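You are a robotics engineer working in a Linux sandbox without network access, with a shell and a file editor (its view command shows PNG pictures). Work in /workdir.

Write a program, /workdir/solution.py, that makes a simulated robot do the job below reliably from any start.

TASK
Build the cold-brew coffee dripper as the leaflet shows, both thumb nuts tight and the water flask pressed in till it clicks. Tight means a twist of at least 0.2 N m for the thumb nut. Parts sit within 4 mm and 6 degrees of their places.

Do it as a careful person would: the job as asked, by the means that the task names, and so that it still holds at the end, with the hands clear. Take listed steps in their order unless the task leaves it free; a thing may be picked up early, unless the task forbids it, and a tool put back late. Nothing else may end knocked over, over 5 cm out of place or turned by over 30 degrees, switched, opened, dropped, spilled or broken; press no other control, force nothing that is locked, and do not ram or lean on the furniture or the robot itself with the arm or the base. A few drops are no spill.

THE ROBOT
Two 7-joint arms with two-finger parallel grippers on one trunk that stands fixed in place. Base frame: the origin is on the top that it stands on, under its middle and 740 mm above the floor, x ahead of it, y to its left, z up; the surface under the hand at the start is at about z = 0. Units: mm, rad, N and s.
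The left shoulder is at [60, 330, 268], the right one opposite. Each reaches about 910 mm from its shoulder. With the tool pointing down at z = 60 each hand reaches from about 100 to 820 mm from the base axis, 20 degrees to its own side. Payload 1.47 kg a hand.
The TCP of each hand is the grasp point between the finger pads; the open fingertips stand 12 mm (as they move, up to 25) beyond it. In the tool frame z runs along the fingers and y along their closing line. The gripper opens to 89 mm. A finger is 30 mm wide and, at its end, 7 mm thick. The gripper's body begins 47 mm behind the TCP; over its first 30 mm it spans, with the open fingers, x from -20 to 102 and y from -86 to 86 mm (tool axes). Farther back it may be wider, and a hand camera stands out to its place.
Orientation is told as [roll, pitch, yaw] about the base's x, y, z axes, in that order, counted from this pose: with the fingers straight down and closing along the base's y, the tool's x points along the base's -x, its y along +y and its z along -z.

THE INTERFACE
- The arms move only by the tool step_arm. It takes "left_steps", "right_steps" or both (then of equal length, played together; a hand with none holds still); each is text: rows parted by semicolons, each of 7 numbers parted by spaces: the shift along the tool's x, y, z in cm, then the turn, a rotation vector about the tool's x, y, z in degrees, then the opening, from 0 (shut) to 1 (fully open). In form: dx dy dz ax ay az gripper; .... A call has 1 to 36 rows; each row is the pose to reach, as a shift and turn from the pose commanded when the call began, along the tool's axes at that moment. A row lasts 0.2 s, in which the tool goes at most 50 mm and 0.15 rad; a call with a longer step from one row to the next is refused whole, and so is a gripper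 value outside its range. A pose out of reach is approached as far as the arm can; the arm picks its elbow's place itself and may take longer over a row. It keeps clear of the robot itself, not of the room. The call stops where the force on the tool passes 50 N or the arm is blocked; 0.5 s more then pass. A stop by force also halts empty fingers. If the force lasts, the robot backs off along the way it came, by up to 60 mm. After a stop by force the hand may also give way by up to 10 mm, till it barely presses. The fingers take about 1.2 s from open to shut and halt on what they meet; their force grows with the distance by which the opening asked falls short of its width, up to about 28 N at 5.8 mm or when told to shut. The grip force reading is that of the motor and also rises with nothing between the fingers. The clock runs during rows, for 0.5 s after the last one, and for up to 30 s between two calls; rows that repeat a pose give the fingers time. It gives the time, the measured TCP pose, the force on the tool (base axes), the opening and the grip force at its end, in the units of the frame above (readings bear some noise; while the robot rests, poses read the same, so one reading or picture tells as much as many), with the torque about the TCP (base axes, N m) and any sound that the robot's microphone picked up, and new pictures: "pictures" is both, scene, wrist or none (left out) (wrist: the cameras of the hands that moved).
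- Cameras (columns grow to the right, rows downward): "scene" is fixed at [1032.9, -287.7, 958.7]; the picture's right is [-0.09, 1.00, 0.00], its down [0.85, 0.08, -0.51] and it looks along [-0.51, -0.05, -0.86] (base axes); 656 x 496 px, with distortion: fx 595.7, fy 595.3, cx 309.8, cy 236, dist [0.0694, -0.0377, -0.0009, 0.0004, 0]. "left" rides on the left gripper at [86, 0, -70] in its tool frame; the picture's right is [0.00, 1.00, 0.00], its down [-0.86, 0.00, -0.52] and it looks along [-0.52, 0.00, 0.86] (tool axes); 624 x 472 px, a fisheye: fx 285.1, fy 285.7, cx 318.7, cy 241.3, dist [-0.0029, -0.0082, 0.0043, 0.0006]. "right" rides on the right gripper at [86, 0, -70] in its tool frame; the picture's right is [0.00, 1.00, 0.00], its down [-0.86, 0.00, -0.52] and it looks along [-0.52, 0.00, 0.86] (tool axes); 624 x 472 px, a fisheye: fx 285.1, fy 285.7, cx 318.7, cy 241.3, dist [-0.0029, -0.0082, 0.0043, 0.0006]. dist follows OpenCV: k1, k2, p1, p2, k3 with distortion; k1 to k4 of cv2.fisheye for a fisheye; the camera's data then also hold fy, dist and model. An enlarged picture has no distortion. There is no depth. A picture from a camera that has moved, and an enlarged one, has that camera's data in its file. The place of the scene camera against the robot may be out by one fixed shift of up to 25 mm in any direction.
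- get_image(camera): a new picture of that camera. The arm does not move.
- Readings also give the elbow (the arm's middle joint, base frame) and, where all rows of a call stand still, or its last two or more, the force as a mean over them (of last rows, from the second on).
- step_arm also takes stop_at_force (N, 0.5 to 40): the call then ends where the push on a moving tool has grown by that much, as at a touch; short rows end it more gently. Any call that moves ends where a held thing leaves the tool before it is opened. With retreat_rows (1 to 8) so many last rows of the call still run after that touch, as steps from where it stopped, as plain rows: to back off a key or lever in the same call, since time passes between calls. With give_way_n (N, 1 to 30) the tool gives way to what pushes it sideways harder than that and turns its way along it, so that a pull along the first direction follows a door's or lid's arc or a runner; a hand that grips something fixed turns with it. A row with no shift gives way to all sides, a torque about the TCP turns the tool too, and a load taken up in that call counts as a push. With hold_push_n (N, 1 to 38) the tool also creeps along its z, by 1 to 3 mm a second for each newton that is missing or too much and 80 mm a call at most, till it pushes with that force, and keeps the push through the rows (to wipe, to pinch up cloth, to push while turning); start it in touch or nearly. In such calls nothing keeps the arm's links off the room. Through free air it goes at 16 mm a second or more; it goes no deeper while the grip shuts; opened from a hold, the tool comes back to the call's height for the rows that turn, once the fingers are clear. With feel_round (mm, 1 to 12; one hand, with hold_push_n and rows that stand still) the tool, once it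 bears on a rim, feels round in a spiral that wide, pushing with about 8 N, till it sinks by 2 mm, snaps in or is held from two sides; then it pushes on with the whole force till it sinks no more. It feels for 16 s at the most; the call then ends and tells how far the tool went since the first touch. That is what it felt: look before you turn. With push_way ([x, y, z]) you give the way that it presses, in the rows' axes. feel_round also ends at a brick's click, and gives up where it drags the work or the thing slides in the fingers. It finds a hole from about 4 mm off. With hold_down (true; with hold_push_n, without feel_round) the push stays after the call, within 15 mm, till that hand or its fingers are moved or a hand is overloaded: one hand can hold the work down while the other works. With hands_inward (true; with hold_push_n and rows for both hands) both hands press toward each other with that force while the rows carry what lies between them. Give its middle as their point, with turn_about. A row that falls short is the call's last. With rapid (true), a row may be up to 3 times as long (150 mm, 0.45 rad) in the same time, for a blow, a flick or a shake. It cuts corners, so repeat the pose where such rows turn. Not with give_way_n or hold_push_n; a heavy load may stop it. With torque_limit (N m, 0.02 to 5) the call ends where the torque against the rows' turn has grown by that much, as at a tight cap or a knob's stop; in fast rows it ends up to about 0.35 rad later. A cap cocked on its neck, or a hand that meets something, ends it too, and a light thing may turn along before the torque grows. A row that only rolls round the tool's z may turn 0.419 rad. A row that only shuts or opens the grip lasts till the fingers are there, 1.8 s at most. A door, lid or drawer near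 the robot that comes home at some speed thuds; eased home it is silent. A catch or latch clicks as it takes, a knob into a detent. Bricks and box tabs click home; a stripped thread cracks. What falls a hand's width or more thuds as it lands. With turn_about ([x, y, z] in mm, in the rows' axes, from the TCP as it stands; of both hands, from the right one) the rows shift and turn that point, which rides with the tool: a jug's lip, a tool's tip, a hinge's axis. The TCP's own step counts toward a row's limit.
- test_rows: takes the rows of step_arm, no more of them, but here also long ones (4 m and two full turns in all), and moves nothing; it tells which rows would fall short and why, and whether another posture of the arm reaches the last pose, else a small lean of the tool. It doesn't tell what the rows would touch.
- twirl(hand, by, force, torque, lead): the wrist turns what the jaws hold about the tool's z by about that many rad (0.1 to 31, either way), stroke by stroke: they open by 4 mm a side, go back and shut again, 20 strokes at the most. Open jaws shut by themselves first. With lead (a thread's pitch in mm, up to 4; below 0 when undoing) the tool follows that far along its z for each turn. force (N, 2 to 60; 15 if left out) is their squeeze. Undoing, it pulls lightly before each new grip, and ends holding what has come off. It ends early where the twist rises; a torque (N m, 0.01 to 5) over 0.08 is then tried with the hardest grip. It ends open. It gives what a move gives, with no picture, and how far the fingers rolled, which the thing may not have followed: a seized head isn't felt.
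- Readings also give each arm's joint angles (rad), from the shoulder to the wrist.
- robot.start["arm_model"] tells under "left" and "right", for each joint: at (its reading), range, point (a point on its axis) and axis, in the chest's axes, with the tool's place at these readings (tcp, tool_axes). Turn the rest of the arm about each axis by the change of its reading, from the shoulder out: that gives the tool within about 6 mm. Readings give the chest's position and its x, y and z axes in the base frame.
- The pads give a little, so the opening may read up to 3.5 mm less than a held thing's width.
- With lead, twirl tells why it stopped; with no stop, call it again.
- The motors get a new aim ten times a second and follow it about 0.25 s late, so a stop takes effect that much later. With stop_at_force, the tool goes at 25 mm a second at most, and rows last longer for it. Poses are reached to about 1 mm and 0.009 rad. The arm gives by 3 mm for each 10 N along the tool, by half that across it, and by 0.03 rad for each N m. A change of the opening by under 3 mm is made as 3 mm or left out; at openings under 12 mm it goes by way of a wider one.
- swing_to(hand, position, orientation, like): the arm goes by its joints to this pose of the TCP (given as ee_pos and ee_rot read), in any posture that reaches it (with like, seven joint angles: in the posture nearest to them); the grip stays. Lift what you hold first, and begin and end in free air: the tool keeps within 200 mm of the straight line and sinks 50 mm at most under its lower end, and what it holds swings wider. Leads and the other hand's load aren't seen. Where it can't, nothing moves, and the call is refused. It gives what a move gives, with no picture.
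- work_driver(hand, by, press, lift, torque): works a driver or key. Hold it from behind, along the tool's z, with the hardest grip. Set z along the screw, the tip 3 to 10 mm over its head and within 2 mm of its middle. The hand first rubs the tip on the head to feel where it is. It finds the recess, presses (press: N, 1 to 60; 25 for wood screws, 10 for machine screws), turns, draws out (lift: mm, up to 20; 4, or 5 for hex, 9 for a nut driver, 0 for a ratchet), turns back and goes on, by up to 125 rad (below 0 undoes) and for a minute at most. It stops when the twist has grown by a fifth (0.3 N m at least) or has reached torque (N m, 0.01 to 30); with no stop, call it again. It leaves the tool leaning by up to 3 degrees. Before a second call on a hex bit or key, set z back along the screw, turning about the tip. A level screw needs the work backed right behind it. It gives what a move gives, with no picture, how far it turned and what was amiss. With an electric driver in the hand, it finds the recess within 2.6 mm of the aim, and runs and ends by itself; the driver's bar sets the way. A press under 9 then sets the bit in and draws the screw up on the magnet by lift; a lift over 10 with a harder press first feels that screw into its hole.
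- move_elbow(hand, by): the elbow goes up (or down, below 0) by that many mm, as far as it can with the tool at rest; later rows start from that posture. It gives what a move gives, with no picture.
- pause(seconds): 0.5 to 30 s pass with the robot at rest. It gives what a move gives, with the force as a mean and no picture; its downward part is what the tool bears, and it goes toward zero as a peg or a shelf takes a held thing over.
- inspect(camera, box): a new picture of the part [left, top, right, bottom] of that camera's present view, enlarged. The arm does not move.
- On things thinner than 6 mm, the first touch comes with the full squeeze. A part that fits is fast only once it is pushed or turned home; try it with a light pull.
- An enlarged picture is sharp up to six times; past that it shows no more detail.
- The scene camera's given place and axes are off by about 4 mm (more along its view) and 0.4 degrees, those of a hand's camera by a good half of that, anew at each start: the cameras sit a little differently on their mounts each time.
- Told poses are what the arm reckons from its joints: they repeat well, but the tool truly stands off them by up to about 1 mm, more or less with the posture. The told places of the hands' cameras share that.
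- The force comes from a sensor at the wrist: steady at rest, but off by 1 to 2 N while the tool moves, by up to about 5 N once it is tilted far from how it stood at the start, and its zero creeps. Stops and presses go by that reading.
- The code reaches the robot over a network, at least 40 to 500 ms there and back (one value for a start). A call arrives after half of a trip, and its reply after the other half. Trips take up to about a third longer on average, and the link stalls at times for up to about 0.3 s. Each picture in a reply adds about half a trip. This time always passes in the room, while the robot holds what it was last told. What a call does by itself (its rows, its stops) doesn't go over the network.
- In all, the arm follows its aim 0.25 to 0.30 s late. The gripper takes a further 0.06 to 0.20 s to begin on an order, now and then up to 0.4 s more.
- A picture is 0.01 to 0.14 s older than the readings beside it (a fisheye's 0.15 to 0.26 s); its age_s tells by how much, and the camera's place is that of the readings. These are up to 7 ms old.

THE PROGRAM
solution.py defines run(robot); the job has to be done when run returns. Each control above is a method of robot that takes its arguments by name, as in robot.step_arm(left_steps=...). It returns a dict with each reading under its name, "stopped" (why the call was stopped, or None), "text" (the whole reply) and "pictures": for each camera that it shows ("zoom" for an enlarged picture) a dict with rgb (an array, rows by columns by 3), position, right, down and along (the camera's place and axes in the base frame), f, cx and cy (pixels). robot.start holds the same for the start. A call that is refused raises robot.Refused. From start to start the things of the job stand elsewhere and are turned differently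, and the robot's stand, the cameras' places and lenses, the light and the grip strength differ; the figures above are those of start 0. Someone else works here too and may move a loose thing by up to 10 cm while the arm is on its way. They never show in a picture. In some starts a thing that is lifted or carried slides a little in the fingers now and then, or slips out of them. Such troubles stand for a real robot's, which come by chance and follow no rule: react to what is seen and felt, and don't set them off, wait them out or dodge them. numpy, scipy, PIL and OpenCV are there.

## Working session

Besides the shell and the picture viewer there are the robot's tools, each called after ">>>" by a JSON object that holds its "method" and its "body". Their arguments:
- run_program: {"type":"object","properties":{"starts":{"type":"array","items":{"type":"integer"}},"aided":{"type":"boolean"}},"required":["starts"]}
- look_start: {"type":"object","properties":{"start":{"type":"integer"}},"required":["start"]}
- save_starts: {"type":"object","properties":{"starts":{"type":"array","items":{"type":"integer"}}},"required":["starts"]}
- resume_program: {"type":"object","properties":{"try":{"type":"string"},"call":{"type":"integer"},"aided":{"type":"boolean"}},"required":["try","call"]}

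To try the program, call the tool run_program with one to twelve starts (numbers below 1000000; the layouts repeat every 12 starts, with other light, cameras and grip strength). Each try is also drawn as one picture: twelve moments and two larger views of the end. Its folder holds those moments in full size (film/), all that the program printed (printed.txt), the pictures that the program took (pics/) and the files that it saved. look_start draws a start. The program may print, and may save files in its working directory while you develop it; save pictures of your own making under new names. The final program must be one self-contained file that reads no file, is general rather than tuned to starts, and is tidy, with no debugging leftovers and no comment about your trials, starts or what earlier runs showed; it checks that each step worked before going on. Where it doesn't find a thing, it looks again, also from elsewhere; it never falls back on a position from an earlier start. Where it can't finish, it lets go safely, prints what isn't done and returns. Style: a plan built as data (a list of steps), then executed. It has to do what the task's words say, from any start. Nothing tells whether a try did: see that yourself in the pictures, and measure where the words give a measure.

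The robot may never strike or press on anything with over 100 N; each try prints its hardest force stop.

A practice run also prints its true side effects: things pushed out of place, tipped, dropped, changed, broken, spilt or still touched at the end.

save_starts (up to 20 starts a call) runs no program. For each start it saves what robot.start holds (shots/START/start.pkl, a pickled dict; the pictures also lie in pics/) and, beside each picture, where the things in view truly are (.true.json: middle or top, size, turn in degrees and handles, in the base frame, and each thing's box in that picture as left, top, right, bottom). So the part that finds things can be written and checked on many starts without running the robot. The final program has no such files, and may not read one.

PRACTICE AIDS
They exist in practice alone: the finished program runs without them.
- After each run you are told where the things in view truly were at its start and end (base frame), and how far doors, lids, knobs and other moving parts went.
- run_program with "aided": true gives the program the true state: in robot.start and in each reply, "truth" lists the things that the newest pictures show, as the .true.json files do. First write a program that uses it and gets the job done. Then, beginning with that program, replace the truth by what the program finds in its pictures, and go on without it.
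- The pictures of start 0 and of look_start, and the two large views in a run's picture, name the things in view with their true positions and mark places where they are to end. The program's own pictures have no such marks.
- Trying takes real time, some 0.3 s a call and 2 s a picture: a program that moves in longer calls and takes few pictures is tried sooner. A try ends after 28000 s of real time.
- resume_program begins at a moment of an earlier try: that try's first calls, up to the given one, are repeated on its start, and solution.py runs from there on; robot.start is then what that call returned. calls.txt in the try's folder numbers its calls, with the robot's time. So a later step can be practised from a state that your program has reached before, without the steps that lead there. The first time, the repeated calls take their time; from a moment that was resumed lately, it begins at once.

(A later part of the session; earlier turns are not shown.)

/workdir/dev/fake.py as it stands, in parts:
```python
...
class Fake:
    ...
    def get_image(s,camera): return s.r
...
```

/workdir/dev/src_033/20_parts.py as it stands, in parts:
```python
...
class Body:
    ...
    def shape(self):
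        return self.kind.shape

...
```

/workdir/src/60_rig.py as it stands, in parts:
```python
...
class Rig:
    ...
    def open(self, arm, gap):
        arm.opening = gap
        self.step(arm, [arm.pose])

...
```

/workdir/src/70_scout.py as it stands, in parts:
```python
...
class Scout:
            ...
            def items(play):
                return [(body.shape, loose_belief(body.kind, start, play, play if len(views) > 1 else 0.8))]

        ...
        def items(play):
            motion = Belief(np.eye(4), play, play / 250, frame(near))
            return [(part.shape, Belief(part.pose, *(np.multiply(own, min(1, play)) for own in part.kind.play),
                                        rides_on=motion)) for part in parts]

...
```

```bash
cd /workdir && sed -n 2230,2589p solution.py
```

```text
# ---------------------------------------------------------------- the steps


@dataclass
class Survey:
    """Finds the board, the leaflet, the plinth and the loose parts."""
    kinds: tuple
    title = "find the parts"
    action = "survey"


@dataclass
class Fit:
    """Sets a part on its hosts, with its foot at a place in the frame of each."""
    part: str
    kind: Kind
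    hosts: tuple
    place: tuple
    entry: float        # how far above its place the part begins to be guided
    gate: float         # how far above its place the guide gets tight
    rest: float = 0.0   # how far above its place it comes to rest by itself
    action = "install"

    @property
    def title(self):
        return f"set in the {self.part}"


@dataclass
class Tighten:
    """Turns a nut till it takes a twist (N m)."""
    part: str
    torque: float
    title: str
    action = "tighten"


@dataclass
class Press:
    """Presses a part down by its rim, harder each time (N), till it clicks."""
    part: str
    forces: tuple
    title: str
    action = "press"


ATTEMPTS = 20
THREAD_PITCH = 1.25
RIM_GAP = 49.0      # the opening at which both fingertips bear on the flask's rim


class Builder:
    """Carries out the steps of a plan."""

    def __init__(self, robot, plan):
        self.plan, self.bodies = plan, []
        self.rig = Rig(robot, self.bodies)
        self.planner, self.scout = self.rig.planner, Searcher(self.rig)
        self.hands = Hands(self.rig, self.scout)
        self.mishaps = Setback, robot.Refused, ValueError, LookupError, ArithmeticError, cv2.error
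        self.fits = {step.part: step for step in plan if isinstance(step, Fit)}
        self.parts = {}         # the bodies of the dripper, by name
        self.done = []          # steps
        self.astray = []        # bodies that have to be found again
        self.at_nut = None      # the visit of a hand that has set a nut on and is still round it

    def carry_out(self):
        """Works through the plan; gives the steps that aren't done."""
        setbacks, troubled = collections.Counter(), False
        while left := [step for step in self.plan if step not in self.done]:
            step = left[0]
            try:
                if troubled and self.parts:
                    self.recover(step)
                getattr(self, step.action)(step)
                self.done.append(step)
                self.planner.barred.clear()
                troubled = False
            except self.mishaps as setback:
                print(f"{step.title}: {setback}")
                if isinstance(setback, (Astray, Knock)) and self.parts:
                    body = setback.body if isinstance(setback, Astray) else self.parts["plinth"]
                    self.astray += [body] * (body not in self.astray)
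                setbacks[step.title] += getattr(setback, "weight", 1)
                troubled, self.at_nut = True, None
                if setbacks[step.title] >= ATTEMPTS:
                    break
        self.stand_clear()
        return left

    def clear_hands(self):
        """Leaves both hands empty and out from among things."""
        for arm in self.rig.arms.values():
            if arm.held:
                self.rig.open(arm, 0)
                self.hands.put_aside(arm)
            if not arm.held and arm.opening == 0:
                self.rig.open(arm, min(FULL_GAP, arm.gap + 10))
            self.rig.withdraw(arm)

    def recover(self, step):
        """Puts down what is held, and finds again what has gone astray."""
        for body in self.astray:
            unsupported = gaps(around(body, 0), self.planner.things(body)).min() > 8
            if unsupported and body in self.planner.things() and body.home is None:
                self.bodies.remove(body)
        self.clear_hands()
        for body in sorted(self.astray, key=lambda body: body.kind is not PLINTH):
            if body.kind is PLINTH:
                self.scout.seek_dripper()
            elif all(arm.held is not body for arm in self.rig.arms.values()):
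                poses = [body.pose] if body in self.bodies else []
                self.bodies[:] = [other for other in self.bodies if other is not body]
                if isinstance(step, Fit) and step.kind is body.kind and not poses and self.depth(step, body, 60):
                    poses = [shifted(self.seat(step).pose, step.rest * Z)]
                self.scout.seek(body.kind, poses, body.middle)
            self.astray.remove(body)

    def stand_clear(self):
        for _ in range(3):
            with contextlib.suppress(*self.mishaps):
                self.clear_hands()
                for arm in self.rig.arms.values():
                    self.rig.park(arm)
                return

    def survey(self, step):
        self.scout.survey(step.kinds)
        self.parts["plinth"] = self.scout.one(PLINTH)

    def seat(self, step):
        """Where a step's part belongs, by the latest that is known of its hosts."""
        gates = np.array([to_world(self.parts[host].pose, step.place + step.gate * Z) for host in step.hosts])
        along = gates[0] - gates[1] if len(gates) == 2 else self.parts["plinth"].pose[:3, 0]
        return Seat(frame(gates.mean(0) - step.gate * Z, spin(2, yaw_of(along))), step.entry)

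    def loose(self):
        return [body for body in self.bodies if body.kind.grip and body.home is None]

    def depth(self, step, body, within=15):
        """How far a part that is at the place of a step has to be lifted to be free of it; 0 if it is elsewhere."""
        offset = body.pose[:3, 3] - self.seat(step).pose[:3, 3]
        return max(1, step.entry - offset[2]) if np.hypot(*offset[:2]) < within and offset[2] > -10 else 0

    def misfit(self, step, body, rest):
        """How far a part is from sitting in its place, or up to rest above it, as a share of what is allowed."""
        offset = body.pose[:3, 3] - self.seat(step).pose[:3, 3]
        offset[2] -= np.clip(offset[2], 0, rest)
        return max(np.hypot(*offset[:2]) / 3.2, abs(offset[2]) / 2.8, body.tilt / np.radians(min(5, 0.8 * step.entry)))

    def fetch(self, step):
        """Takes up a part in a grip that suits its seat; one that lies wrong, or is hemmed in, is first moved."""
        for _ in range(4):
            parts = [body for body in self.loose() if body.kind is step.kind]
            for body in parts:
                entry = self.depth(step, body)
                visit = self.planner.transfer(body, [self.seat(step)], step.kind is NUT, entry)
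                if visit:
                    return self.hands.pick(body, visit, entry)
            distances = {body: gaps(around(body, 0), parts, 99).min() for body in self.loose() if body not in parts}
            neighbours = sorted((body for body in distances if distances[body] < 70), key=distances.get)
            moves = [(body, self.hands.stopovers(body, self.seat(step), step.kind is NUT)) for body in parts]
            moves += [(body, self.hands.resting_places(body)) for body in neighbours]
            if not any(self.hands.relay(body, self.depth(step, body), groups) for body, groups in moves):
                break
        self.planner.barred.clear()
        raise Astray(parts[0], "can't be gripped where it seems to be")

    def line_up(self, arm, step, grip, height, plays):
        """Measures the held part and its seat in one picture, and holds it at a height over that.

        Plays are how far (mm) the dripper may be off. Tells whether it could, which it can't if the part has slid
        or meets something.
        """
        gate = self.seat(step).pose[:3, 3] + step.gate * Z
        view = self.rig.close_up(arm.side, np.vstack([around(arm.held, 10), gate + 35 * AXES, gate - 35 * AXES]))
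        self.hands.look_in_hand(arm, view)
        if not self.scout.track_dripper([view], gate, plays) and plays is PLAYS:
            raise Astray(self.parts["plinth"], "isn't where it was")
        if has_slid(arm, grip):
            return False
        goal = over(arm, self.seat(step), height)
        if apart(goal, arm.pose)[1] < 0.012:
            goal = shifted(arm.pose, (goal @ arm.grip - arm.held.pose)[:3, 3])
        return not self.rig.step(arm, straight(arm.pose, goal, 5), stop_at_force=5)["stopped"]

    def sink(self, arm, step):
        """Lowers the held part into its seat, feeling round where it catches; tells whether it got there.

        Feeling can tip a part in the fingers, so that the hand sinks without it; a look tells that apart.
        A nut tips so easily that it isn't pushed on unless it has given way.
        """
        seat, grip, heights = self.seat(step), arm.grip, []
        for slack, push in ((min(2.5, step.entry / 5), 10), (3, 10), (3.3, 16), (3.6, None)):
            self.hands.descend(arm, seat, step.gate)
            if heights and (not self.hands.sees_in_hand(arm) or has_slid(arm, grip)):
                return False
            heights.append(height_over(arm, seat))
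            if heights[-1] < step.rest + slack:
                return True
            if not push or len(heights) > 2 and heights[-1] > max(heights[0], step.gate) - 3:
                return False
            self.rig.step(arm, [arm.pose] * 2, hold_push_n=push, feel_round=3, push_way=(-arm.pose[2, :3]).tolist())
            if step.kind is NUT and height_over(arm, seat) > max(heights[-1] - 1, step.rest + 2.5):
                return False

    def insert(self, arm, step):
        """Takes the held part to its seat and into it; gives the visit of the hand."""
        for _ in range(3):
            grip = arm.grip
            visit = self.hands.carry(arm, [self.seat(step)])
            if not visit:
                break
            if step.kind.folds == 2:
                self.rig.glide(arm, shifted(arm.pose, 55 * unit(arm.held.pose[:3, 1] * np.sign(
                    arm.held.pose[:3, 1] @ (SHOULDER[arm.side] - arm.pose[:3, 3])))))
            self.rig.sounds = ""
            stages = (step.entry + 15, PLAYS), (step.gate + 5, (0.5, 1.2)), (step.gate + 3, (0.2,))
            if all(self.line_up(arm, step, grip, *stage) for stage in stages) and self.sink(arm, step):
                return visit
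            rise = step.entry + 30 - height_over(arm, self.seat(step))
            if rise > 0:
                self.rig.glide(arm, shifted(arm.pose, rise * Z), 5, stop_at_force=25)
        raise Astray(arm.held, "doesn't go in")

    def verify(self, arm, step, body, rest):
        """Makes sure that a part that has been let go of sits at a height over its place.

        One picture does where it leaves no doubt, unless the seat is so shallow that the part could perch on its rim.
        """
        view = self.rig.close_up(arm.side, around(body, 25))
        self.scout.track_dripper([view], body.middle)
        if self.scout.track(view, body) and self.misfit(step, body, rest) < 0.75 and step.entry > 5:
            return
        views = self.scout.examine(body)
        if not views:
            raise Astray(body, "isn't in its place")
        self.scout.track_dripper(views, body.middle)
        if self.misfit(step, body, rest) > 1:
            raise Setback(f"the {step.part} doesn't sit right")

    def install(self, step):
        body = next((body for body in self.loose() if body.kind is step.kind and self.depth(step, body)
                     and self.misfit(step, body, step.rest) < 1), None)
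        if not body:
            arm = next((arm for arm in self.rig.arms.values() if arm.held), None) or self.fetch(step)
            body, visit = arm.held, self.insert(arm, step)
            if step.kind is NUT and np.hypot(*arm.grip[:2, 3]) < 1.5 and angle_between(arm.grip[:3, 2], -Z) < 0.06:
                self.at_nut, arm.held = visit, None
            else:
                self.hands.release(arm, visit)
                self.verify(arm, step, body, step.rest)
        self.adopt(step, body, step.rest)
        if not self.at_nut:
            self.scout.move_dripper(self.parts["plinth"].pose)

    def adopt(self, step, body, rest):
        """Makes a part one with the dripper, at a height over its place."""
        hosts = [self.parts[host].home for host in step.hosts]
        body.home = frame(np.mean([to_world(home, step.place) for home in hosts], 0) + rest * Z)
        body.pose = shifted(self.seat(step).pose, rest * Z)
        self.parts[step.part] = body

    def reach(self, body, tool):
        """The visit of a hand to a part of the dripper, with the tool at a pose in the part's frame."""
        for side in SIDES:
            visit = self.planner.placing(side, body, [Seat(body.pose, 30)], inverse(tool))
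            if visit:
                return visit
        self.planner.barred.clear()
        raise Setback(f"no hand gets to the {body.kind.name}")

    def run_down(self, arm, torque, way):
        """Turns the nut between the fingers down by up to way (mm); tells whether it took the twist.

        Between the bouts of turning, the open hand is brought back onto the nut's axis and to its height.
        """
        start, turns = arm.pose, 0
        for _ in range(5):
            reply = self.rig.call("twirl", hand=arm.side, by=31, force=15, torque=torque, lead=THREAD_PITCH)
            if reply["stopped"]:
                return "torque asked for" in reply["stopped"]
            turns += reply["fingers rolled"] / (2 * np.pi)
            goal = frame(start[:3, 3] - min(turns * THREAD_PITCH, way) * Z,
                         turn_onto(arm.pose[:3, 2], start[:3, 2]) @ arm.pose[:3, :3])
            arm.opening = arm.gap
            self.rig.step(arm, straight(arm.pose, goal, 2), stop_at_force=6)
        return False

    def tighten(self, step):
        nut, fit_step, visit = self.parts[step.part], self.fits[step.part], self.at_nut
        if not visit:
            visit = self.reach(nut, next(tool for _, axial, tool in grips(NUT) if axial))
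            self.hands.approach(nut, visit)
        arm, self.at_nut = self.rig.arms[visit.side], None
        tight = self.run_down(arm, step.torque, nut.pose[2, 3] - self.seat(fit_step).pose[2, 3])
        self.hands.release(arm, visit)
        self.adopt(fit_step, nut, 0)
        nut.home = None
        try:
            self.verify(arm, fit_step, nut, 0)
        except Setback as setback:
            height = nut.pose[2, 3] - self.seat(fit_step).pose[2, 3]
            if isinstance(setback, Astray) or not self.depth(fit_step, nut, 4):
                self.done.remove(fit_step)
            else:
                self.adopt(fit_step, nut, height)
            raise
        self.adopt(fit_step, nut, 0)
        if not tight:
            raise Setback(f"the {step.part} didn't take the twist")

    def press(self, step):
        body = self.parts[step.part]
        visit = self.reach(body, frame(Z * (body.shape.box[1, 2] + fingertip(RIM_GAP) + 5), POINTING_DOWN))
        visit.opening = RIM_GAP
        arm = self.hands.approach(body, visit)
        start = arm.pose
        for force in step.forces:
            way = int(arm.pose[2, 3] - start[2, 3]) + 23
            self.rig.step(arm, [shifted(arm.pose, -k * Z) for k in range(1, way)],
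                          **({"stop_at_force": force} if force <= 40 else {}))
            if clicked := any(sound in self.rig.sounds for sound in ("snap", "click")):
                break
        self.rig.glide(arm, shifted(start, 55 * Z), 10)
        if not clicked:
            raise Setback(f"the {step.part} didn't click")
        self.adopt(self.fits[step.part], body, 0)


# ---------------------------------------------------------------- the plan

POSTS = ("first post", "second post")
PLAN = [
    Survey((NARROW_SHELF, WIDE_SHELF, POST, POST, FLASK, LID, GLASS, CARAFE, VALVE, NUT, NUT, SIEVE)),
    Fit("first post", POST, ("plinth",), (SPAN, 0, 8), entry=26, gate=26),
    Fit("second post", POST, ("plinth",), (-SPAN, 0, 8), entry=26, gate=26),
    Fit("carafe", CARAFE, ("plinth",), (0, 0, 34), entry=4, gate=4),
    Fit("wide shelf", WIDE_SHELF, POSTS, (0, 0, 121.9), entry=124, gate=100),
    Fit("grounds glass", GLASS, ("wide shelf",), (0, 0, -12), entry=22, gate=22),
    Fit("sieve", SIEVE, ("grounds glass",), (0, 0, 45.1), entry=25, gate=25),
    Fit("narrow shelf", NARROW_SHELF, POSTS, (0, 0, 221.9), entry=24, gate=24),
    Fit("first nut", NUT, POSTS[:1], (0, 0, 232), entry=14, gate=14, rest=9),
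    Tighten("first nut", 0.3, "tighten the first nut"),
    Fit("second nut", NUT, POSTS[1:], (0, 0, 232), entry=14, gate=14, rest=9),
    Tighten("second nut", 0.3, "tighten the second nut"),
    Tighten("first nut", 0.3, "make sure that the first nut is still tight"),
    Fit("valve", VALVE, ("narrow shelf",), (0, 0, -18), entry=28, gate=19),
    Fit("flask", FLASK, ("valve",), (0, 0, 32), entry=14, gate=14, rest=1.5),
    Press("flask", (22, 32, 40, 50), "press the flask in"),
    Fit("lid", LID, ("flask",), (0, 0, 78), entry=7, gate=7),
]


def run(robot):
    builder = Builder(robot, PLAN)
    left = builder.carry_out()
    print("Not done: " + "; ".join(step.title for step in left) if left else "The dripper is built.")
```

```bash
cd /workdir && sed -n 1895,1948p solution.py; sed -n 2064,2082p solution.py; sed -n 476,505p runs/038_start143/calls.txt
```

```text
            finds.append((agreement / body.kind.clarity - 0.08 * bool(tip), pose))
            if finds[-1][0] > 0.75:
                break
        merit, pose = max(finds, key=merit_of)
        if merit > SURE:
            arm.hold(body, pose)
        return merit > SURE

    def track_dripper(self, views, near, plays=PLAYS):
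        """Measures the dripper near a point: it may sway as a whole, and each part in its play."""
        parts = self.dripper()

        def items(play):
            motion = Belief(np.eye(4), play, play / 250, frame(near))
            return [(part.shape, Belief(part.pose, *(np.multiply(own, min(1, play)) for own in part.kind.play),
                                        rides_on=motion)) for part in parts]

        agreement, poses = best_fit(items, views, self.blinds(*parts), plays)
        if agreement > SURE:
            for part, pose in zip(parts, poses):
                part.pose = pose
            for post, shelf in itertools.product(parts, parts):
                if post.kind is POST and shelf.kind is NARROW_SHELF:
                    post.pose = leaning_through(post.pose, to_world(shelf.pose, post.home[:3, 3] * X))
        return agreement > SURE

    def close_views(self, body):
        """Enlarged views of a part from unlike sides."""
        middle, views = body.middle, []
        facing = np.degrees(yaw_of(SHOULDER["right"] - middle))
        for rise, bearing in ((50, 55), (50, -55), (50, 180), (85, 0)):
            arm = self.lookout(middle, 170 + body.shape.reach, rise, facing + bearing, [body])
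            if arm:
                views.append(self.rig.close_up(arm.side, around(body, 18)))
                if angle_between(views[0].eye - middle, views[-1].eye - middle) > 0.6:
                    break
        return views

    def examine(self, body):
        """Looks closely whether a loose part is about where it seems, and puts its pose right; gives the views."""
        for _ in range(2):
            views, middle = self.close_views(body), body.middle
            merit, pose = self.measure(body, views, [body.pose, *look_alikes(body.kind, body.pose)], (3,))
            if merit < 0.82:
                other = recognise(body.kind, views, middle, [known for known in self.bodies if known is not body])[1]
                if other is not None:
                    merit, pose = max((merit, pose), self.measure(body, views, [other], (3,)), key=merit_of)
            if merit > SURE:
                body.pose = pose
            if np.linalg.norm(body.middle - middle) < 15:
                break
        return views if merit > CERTAIN else []


                poll = Poll(views, frame(near * [1, 1, 0]), (150, 150), [self.one(LEAFLET)],
                            heights=np.arange(10, self.height() + 50, 16))
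                if self.gather([kind], views, poll):
                    self.search([kind], views)

    def seek_dripper(self):
        """Finds the dripper again, which may have been moved."""
        plinth, height = self.one(PLINTH), self.height()
        with self.planner.shunning(HAZE, frame(Z * (height - HAZE.shape.box[1, 2]))):
            views = self.tour([(plinth.middle, 60, bearing) for bearing in (45, 135, 225, 315)], height + 220)
        pose = self.find_plinth(views, [body for body in self.bodies if body.home is None], [plinth.middle])
        if pose is None:
            raise Lost("can't find the plinth")
        self.move_dripper(pose @ frame(axes=spin(2, np.pi * (pose[:3, 0] @ plinth.pose[:3, 0] < 0))))
        self.calibrate(next(arm for arm in self.rig.arms.values() if not arm.held), 4)


# ---------------------------------------------------------------- handling

476 1154.7 s step_arm
477 1221.1 s twirl
478 1222.2 s step_arm
479 1280.5 s twirl
480 1281.9 s step_arm
481 1285.2 s step_arm
482 1286.5 s pause
483 1286.9 s inspect
484 1289.7 s swing_to
485 1291.0 s pause
486 1291.5 s inspect
487 1293.8 s step_arm
488 1295.2 s pause
489 1295.6 s inspect
490 1298.8 s step_arm
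491 1311.9 s twirl
492 1313.5 s step_arm
493 1316.8 s step_arm
494 1318.3 s pause
495 1318.7 s inspect
496 1334.5 s step_arm
497 1337.1 s swing_to
498 1338.4 s pause
499 1338.8 s inspect
500 1341.4 s step_arm
501 1342.8 s pause
502 1343.1 s inspect
503 1346.4 s step_arm
504 1348.7 s step_arm
505 1351.7 s step_arm
```

```bash
cd /workdir && python3 - <<'E'
import glob,os,json
import numpy as np, cv2
d='runs/038_start143'
calls=[l.split() for l in open(d+'/calls.txt')]
ins=[c for c in calls if c[3]=='inspect']
z=sorted(glob.glob(d+'/pics/*_zoom.png'))
print(len(ins),len(z))
sel=[(c,p) for c,p in zip(ins,z) if 425<=int(c[0])<=495]
tiles=[]
for c,p in sel:
    im=cv2.imread(p); im=cv2.resize(im,(320,int(320*im.shape[0]/im.shape[1])))
    t=np.zeros((250,320,3),np.uint8); h=min(250,im.shape[0]); t[:h]=im[:h]
    cv2.putText(t,f'call {c[0]} {c[1]}s',(4,16),0,0.55,(0,255,255),2); tiles.append(t)
while len(tiles)%4: tiles.append(np.zeros_like(tiles[0]))
cv2.imwrite('/tmp/m143.png',np.vstack([np.hstack(tiles[i:i+4]) for i in range(0,len(tiles),4)]))
print([c[0] for c,p in sel])
E
```

```text
117 117
['425', '428', '433', '437', '440', '443', '446', '453', '458', '468', '472', '475', '483', '486', '489', '495']
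```

View /tmp/m143.png

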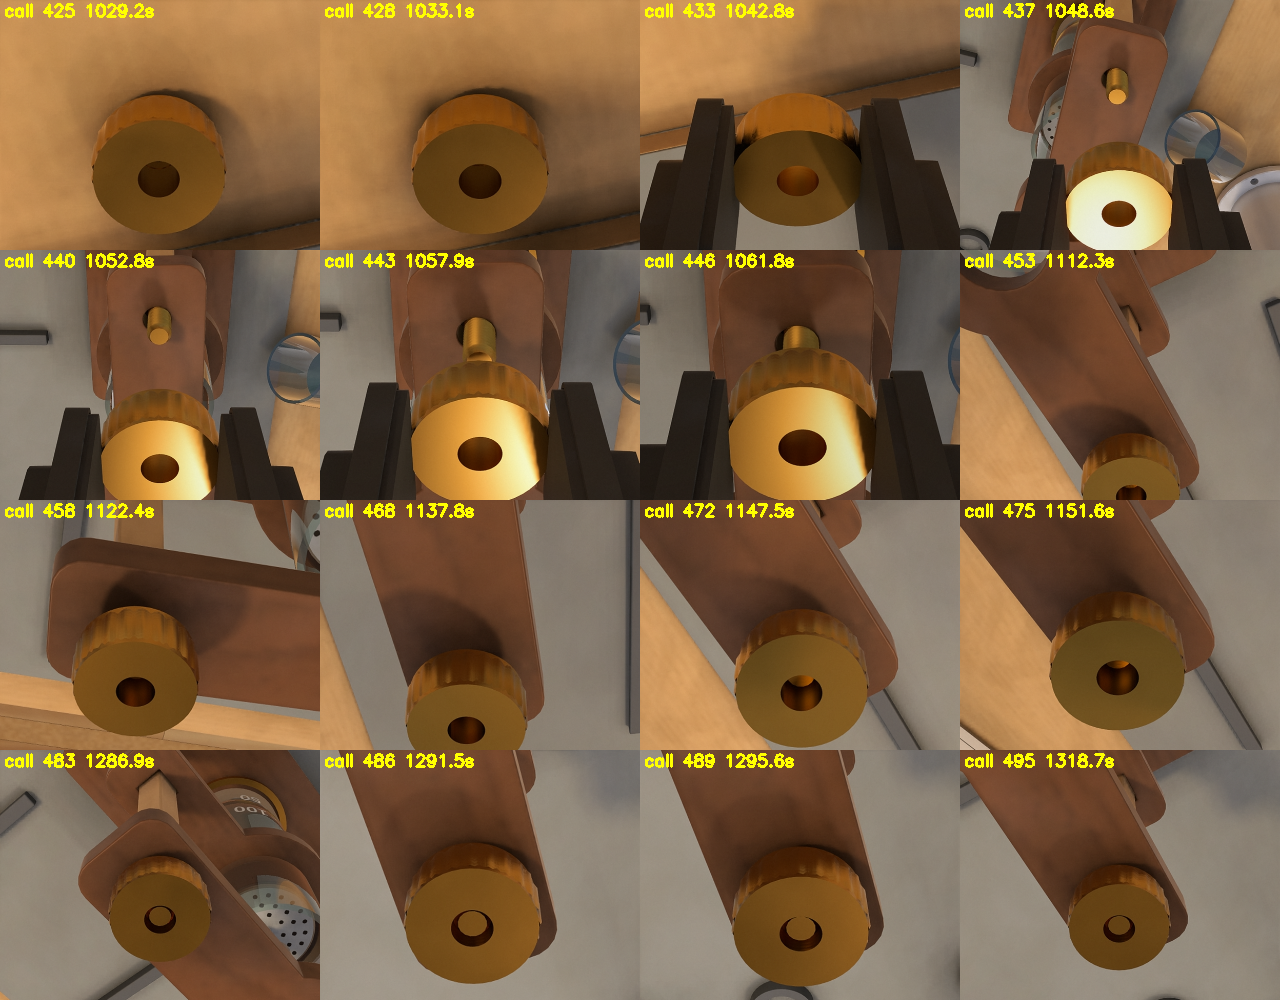

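```bash
cd /workdir && cat > solution.py <<'E'
def run(robot):
    print(robot.start["text"][:1800])
    reply = robot.get_image(camera="scene")
    for thing in reply.get("truth", []):
        print({k: v for k, v in thing.items() if k != "box"})
E
```

```text
(no output)
```

>>> {"method": "resume_program", "body": {"try": "runs/038_start143", "call": 449, "aided": true}}

```text
start 143: the program ran to its end; ended at 1105 s after 1 calls; force stops 0; side effects: tower nut1 is still touched; tower low is still touched; picture: runs/039_start143/film.png
truly, at the start (base frame, mm): stepped post middle [438.0, -184.0, 27.0], turned 56.0 degrees; stepped post middle [484.0, -138.0, 27.0], turned 56.0 degrees; small carafe middle [105.0, -212.0, 45.0], turned 21.0 degrees; wide shelf middle [509.0, -396.0, 24.0], turned -135.0 degrees; grounds glass middle [279.0, -110.0, 46.0], turned -125.0 degrees; drip sieve middle [368.0, 11.0, 31.0], turned 165.0 degrees; narrow shelf middle [587.0, -474.0, 24.0], turned -135.0 degrees; drip valve middle [135.0, 67.0, 17.0], turned 49.0 degrees; flask lid middle [79.0, -106.0, 26.0], turned -17.0 degrees; thumb nut middle [693.0, -492.0, 8.0], turned -125.0 degrees; thumb nut middle [620.0, -567.0, 8.0], turned -145.0 degrees; water flask middle [191.0, -309.0, 32.0], turned -149.0 degrees; dripper leaflet middle [349.0, -678.0, 133.0], turned 147.0 degrees; dripper plinth middle [354.0, -269.0, 30.0], turned 135.0 degrees; dripper parts board middle [396.0, -226.0, 20.0], turned 135.0 degrees
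truly, at the end (base frame, mm): stepped post middle [302.0, -217.0, 143.0], turned -135.0 degrees; stepped post middle [411.0, -320.0, 142.0], turned -134.0 degrees; small carafe middle [354.0, -268.0, 84.0], turned -12.0 degrees; wide shelf middle [357.0, -269.0, 147.0], turned 137.0 degrees; grounds glass middle [357.0, -268.0, 165.0], turned -154.0 degrees; drip sieve middle [358.0, -269.0, 195.0], turned 136.0 degrees; narrow shelf middle [359.0, -267.0, 247.0], turned -42.0 degrees; drip valve middle [135.0, 67.0, 17.0], turned 49.0 degrees; flask lid middle [79.0, -106.0, 26.0], turned -17.0 degrees; thumb nut middle [304.0, -217.0, 260.0], turned -102.0 degrees; thumb nut middle [416.0, -318.0, 265.0], turned 154.0 degrees; water flask middle [191.0, -309.0, 32.0], turned -149.0 degrees; dripper plinth middle [354.0, -269.0, 30.0], turned 135.0 degrees; dripper parts board middle [396.0, -226.0, 20.0], turned 135.0 degrees; dripper leaflet middle [349.0, -678.0, 133.0], turned 147.0 degrees
1, 220.9]
the right upper arm leant on something, up to 44 N
chest position: [-0.0, -0.0, 268.1]
chest axes: [[1.0, 0.0, 0.0003], [0.0, 1.0, -0.0002], [-0.0003, 0.0002, 1.0]]
hardest press of base, trunk or arm so far: 43 N
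stops so far: 1
stopped: the arm was blocked (upper arm on something outside); the commanded pose is now the measured one
fingers rolled: 6.824
strokes: 5
{'name': 'stepped post', 'centre': [302.0, -217.0, 143.0], 'size': [16.0, 16.0, 246.0], 'yaw': -135.0, 'tilt': 1, 'foot_top_z': [20.0, 266.0]}
{'name': 'stepped post', 'centre': [411.0, -320.0, 142.0], 'size': [16.0, 16.0, 246.0], 'yaw': -134.0, 'tilt': 2, 'foot_top_z': [19.0, 265.0]}
{'name': 'small carafe', 'centre': [354.0, -268.0, 84.0], 'size': [58.0, 58.0, 79.0], 'yaw': -12.0, 'tilt': 0, 'foot_top_z': [45.0, 124.0]}
{'name': 'wide shelf', 'centre': [357.0, -269.0, 147.0], 'size': [190.0, 74.0, 10.0], 'yaw': 137.0, 'tilt': 1, 'foot_top_z': [141.0, 153.0]}
{'name': 'grounds glass', 'centre': [357.0, -268.0, 165.0], 'size': [55.0, 55.0, 70.0], 'yaw': -154.0, 'tilt': 1, 'foot_top_z': [129.0, 200.0]}
{'name': 'drip sieve', 'centre': [358.0, -269.0, 195.0], 'size': [46.0, 46.0, 40.0], 'yaw': 136.0, 'tilt': 1, 'foot_top_z': [174.0, 215.0]}
{'name': 'narrow shelf', 'centre': [359.0, -267.0, 247.0], 'size': [190.0, 54.0, 10.0], 'yaw': -42.0, 'tilt': 1, 'foot_top_z': [241.0, 252.0]}
{'name': 'drip valve', 'centre': [135.0, 67.0, 17.0], 'size': [42.0, 42.0, 46.0], 'yaw': 49.0, 'tilt': 67, 'foot_top_z': [-15.0, 49.0]}
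{'name': 'flask lid', 'centre': [79.0, -106.0, 26.0], 'size': [58.0, 58.0, 30.0], 'yaw': -17.0, 'tilt': 0, 'foot_top_z': [11.0, 41.0]}
{'name': 'thumb nut', 'centre': [304.0, -217.0, 260.0], 'size': [27.0, 27.0, 16.0], 'yaw': -102.0, 'tilt': 1, 'foot_top_z': [252.0, 268.0]}
{'name': 'thumb nut', 'centre': [416.0, -317.0, 265.0], 'size': [27.0, 27.0, 16.0], 'yaw': 154.0, 'tilt': 2, 'foot_top_z': [256.0, 274.0]}
{'name': 'water flask', 'centre': [191.0, -309.0, 32.0], 'size': [58.0, 58.0, 85.0], 'yaw': -149.0, 'tilt': 63, 'foot_top_z': [-16.0, 81.0]}
{'name': 'dripper plinth', 'centre': [354.0, -269.0, 30.0], 'size': [210.0, 110.0, 38.0], 'yaw': 135.0, 'tilt': 0, 'foot_top_z': [11.0, 49.0]}
{'name': 'dripper parts board', 'centre': [396.0, -226.0, 20.0], 'size': [740.0, 340.0, 39.0], 'yaw': 135.0, 'tilt': 0, 'foot_top_z': [0.0, 39.0]}
{'name': 'dripper leaflet', 'centre': [349.0, -678.0, 133.0], 'size': [420.0, 193.0, 265.0], 'yaw': 147.0, 'tilt': 0, 'foot_top_z': [0.0, 265.0]}
```

```bash
cd /workdir && cp solution.py dev/probe_text.py && cp dev/final_038.py solution.py
```

```text
(no output)
```

```bash
cd /workdir && cat runs/039_start143/printed.txt | head -30 | cut -c1-220; ls runs/039_start143 runs/039_start143/film runs/039_start143/pics; cat dev/log.py; grep -l "blocked\|leant" runs/0[23]*/log.txt | head -30
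```

```text
time: 1104.1
left_ee_pos: [310.0, 409.6, 450.3]
left_ee_rot: [0.002, 0.0, 1.571]
left_contact_force: [0.0, -0.5, 0.5]
left_torque: [0.08, 0.0, -0.02]
left_finger_gap: 88.8
left_gripper_force: 0.1
left_joint angles: [-0.201, -0.616, -0.059, 1.936, -0.035, 1.822, -1.827]
left_elbow: [-64.9, 308.0, 537.0]
right_ee_pos: [412.6, -318.8, 295.2]
right_ee_rot: [0.007, -0.039, -1.211]
right_contact_force: [4.9, -5.7, -0.3]
right_torque: [-0.12, -0.12, -0.03]
right_finger_gap: 27.2
right_gripper_force: 27.8
right_joint angles: [-2.327, -1.888, 0.464, 2.087, 1.253, 2.637, 3.086]
right_elbow: [277.9, -133.1, 220.9]
the right upper arm leant on something, up to 44 N
chest position: [-0.0, -0.0, 268.1]
chest axes: [[1.0, 0.0, 0.0003], [0.0, 1.0, -0.0002], [-0.0003, 0.0002, 1.0]]
hardest press of base, trunk or arm so far: 43 N
stops so far: 1
stopped: the arm was blocked (upper arm on something outside); the commanded pose is now the measured one
fingers rolled: 6.824
strokes: 5
{'name': 'stepped post', 'centre': [302.0, -217.0, 143.0], 'size': [16.0, 16.0, 246.0], 'yaw': -135.0, 'tilt': 1, 'foot_top_z': [20.0, 266.0]}
{'name': 'stepped post', 'centre': [411.0, -320.0, 142.0], 'size': [16.0, 16.0, 246.0], 'yaw': -134.0, 'tilt': 2, 'foot_top_z': [19.0, 265.0]}
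{'name': 'small carafe', 'centre': [354.0, -268.0, 84.0], 'size': [58.0, 58.0, 79.0], 'yaw': -12.0, 'tilt': 0, 'foot_top_z': [45.0, 124.0]}
{'name': 'wide shelf', 'centre': [357.0, -269.0, 147.0], 'size': [190.0, 74.0, 10.0], 'yaw': 137.0, 'tilt': 1, 'foot_top_z': [141.0, 153.0]}
{'name': 'grounds glass', 'centre': [357.0, -268.0, 165.0], 'size': [55.0, 55.0, 70.0], 'yaw': -154.0, 'tilt': 1, 'foot_top_z': [129.0, 200.0]}
runs/039_start143:
calls.txt
film
film.png
pics
printed.txt
solution.py

runs/039_start143/film:
00_0s.png
01_33s.png
02_69s.png
03_107s.png
04_154s.png
05_262s.png
06_368s.png
07_508s.png
08_696s.png
09_826s.png
10_1023s.png
11_1105s.png

runs/039_start143/pics:
506_scene.json
506_scene.png
import pickle,time as _time,traceback,sys
np.set_printoptions(precision=2,suppress=True,linewidth=200)
class Log:
    def __init__(s): s.fits=[]; s.lines=[]; s.n=0; s.t=0; s.vs={}; s.rig=None; s.hush=False
    def call(s,control,args,reply):
        s.n+=1; s.t=reply['time']
        side=args.get('hand') or ('left' if 'left_steps' in args else 'right')
        if control!='pause': s.lines.append(f"   [{s.n}] t{s.t:.0f} {control} {side[0]} { {k:(v if k[-5:]!='steps' else v.count(';')+1) for k,v in args.items() if k not in ('hand','like','position','orientation','push_way')} } -> {reply[side+'_ee_pos']} F{reply[side+'_contact_force']} g{reply[side+'_finger_gap']} {(reply['stopped'] or '').split('; the commanded')[0]} {[l for l in reply['text'].splitlines() if not l.startswith(('left','right','time','chest','stopped','fingers r')) or l.startswith('fingers r')] or ''}")
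    def pic(s): s.n+=1
    def say(s,*a):
        s.lines.append(' '.join(('%.2f'%x if isinstance(x,(float,np.floating)) else str(x)) for x in a).replace('np.float64','').replace('array','').replace('\n',' '))
    def keep(s,items,play): s.items,s.play=items,play
    def pack(s,v):
        if not hasattr(v,'packed'): v.packed=cv2.imencode('.jpg',v.rgb,[1,96])[1]
        return dict(png=v.packed,f=v.focal,c=v.centre,model=v.model,dist=v.dist,camera=v.camera,grey=v.grey,arms=getattr(v,'arms',None),cam=getattr(v,'cam',None))
    def views(s,tag,views):
        if s.rig: s.vs.setdefault(tag,[]).append(dict(views=[s.pack(v) for v in views],bodies=[(b.kind.name,b.pose) for b in s.rig.planner.bodies]))
    def fit(s,views,ag):
        if not s.rig or s.hush: return
        f=sys._getframe(1); tag=f.f_code.co_name
        while tag in ('best_fit','measure'): f=f.f_back; tag=f.f_code.co_name
        names={id(k.shape):k.name for k in globals().values() if isinstance(k,Kind)}
        b=s.items[0][1]; b=b.rides_on or b
        s.say(f'  fit#{len(s.fits)}',tag,names.get(id(s.items[0][0])),f'| {ag:.2f} p{s.play} {b.departure[:3].round(1)} {np.degrees(b.departure[3:]).round(1)}')
        s.fits.append(dict(tag=tag,views=[s.pack(v) for v in views],
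            items=[(names.get(id(sh)),b.pose,b.prior@inverse(b.pivot),b.stiffness,b.pivot) for sh,b in s.items],ag=[ag],arms={k:(a.pose,a.joints,a.gap) for k,a in s.rig.arms.items()},bodies=[(b.kind.name,b.pose) for b in s.rig.planner.bodies]))
    def save(s):
        open('log.txt','w').write('\n'.join(s.lines)); pickle.dump(s.fits,open('fits.pkl','wb')); pickle.dump(s.vs,open('views.pkl','wb'))
LOG=Log()
```

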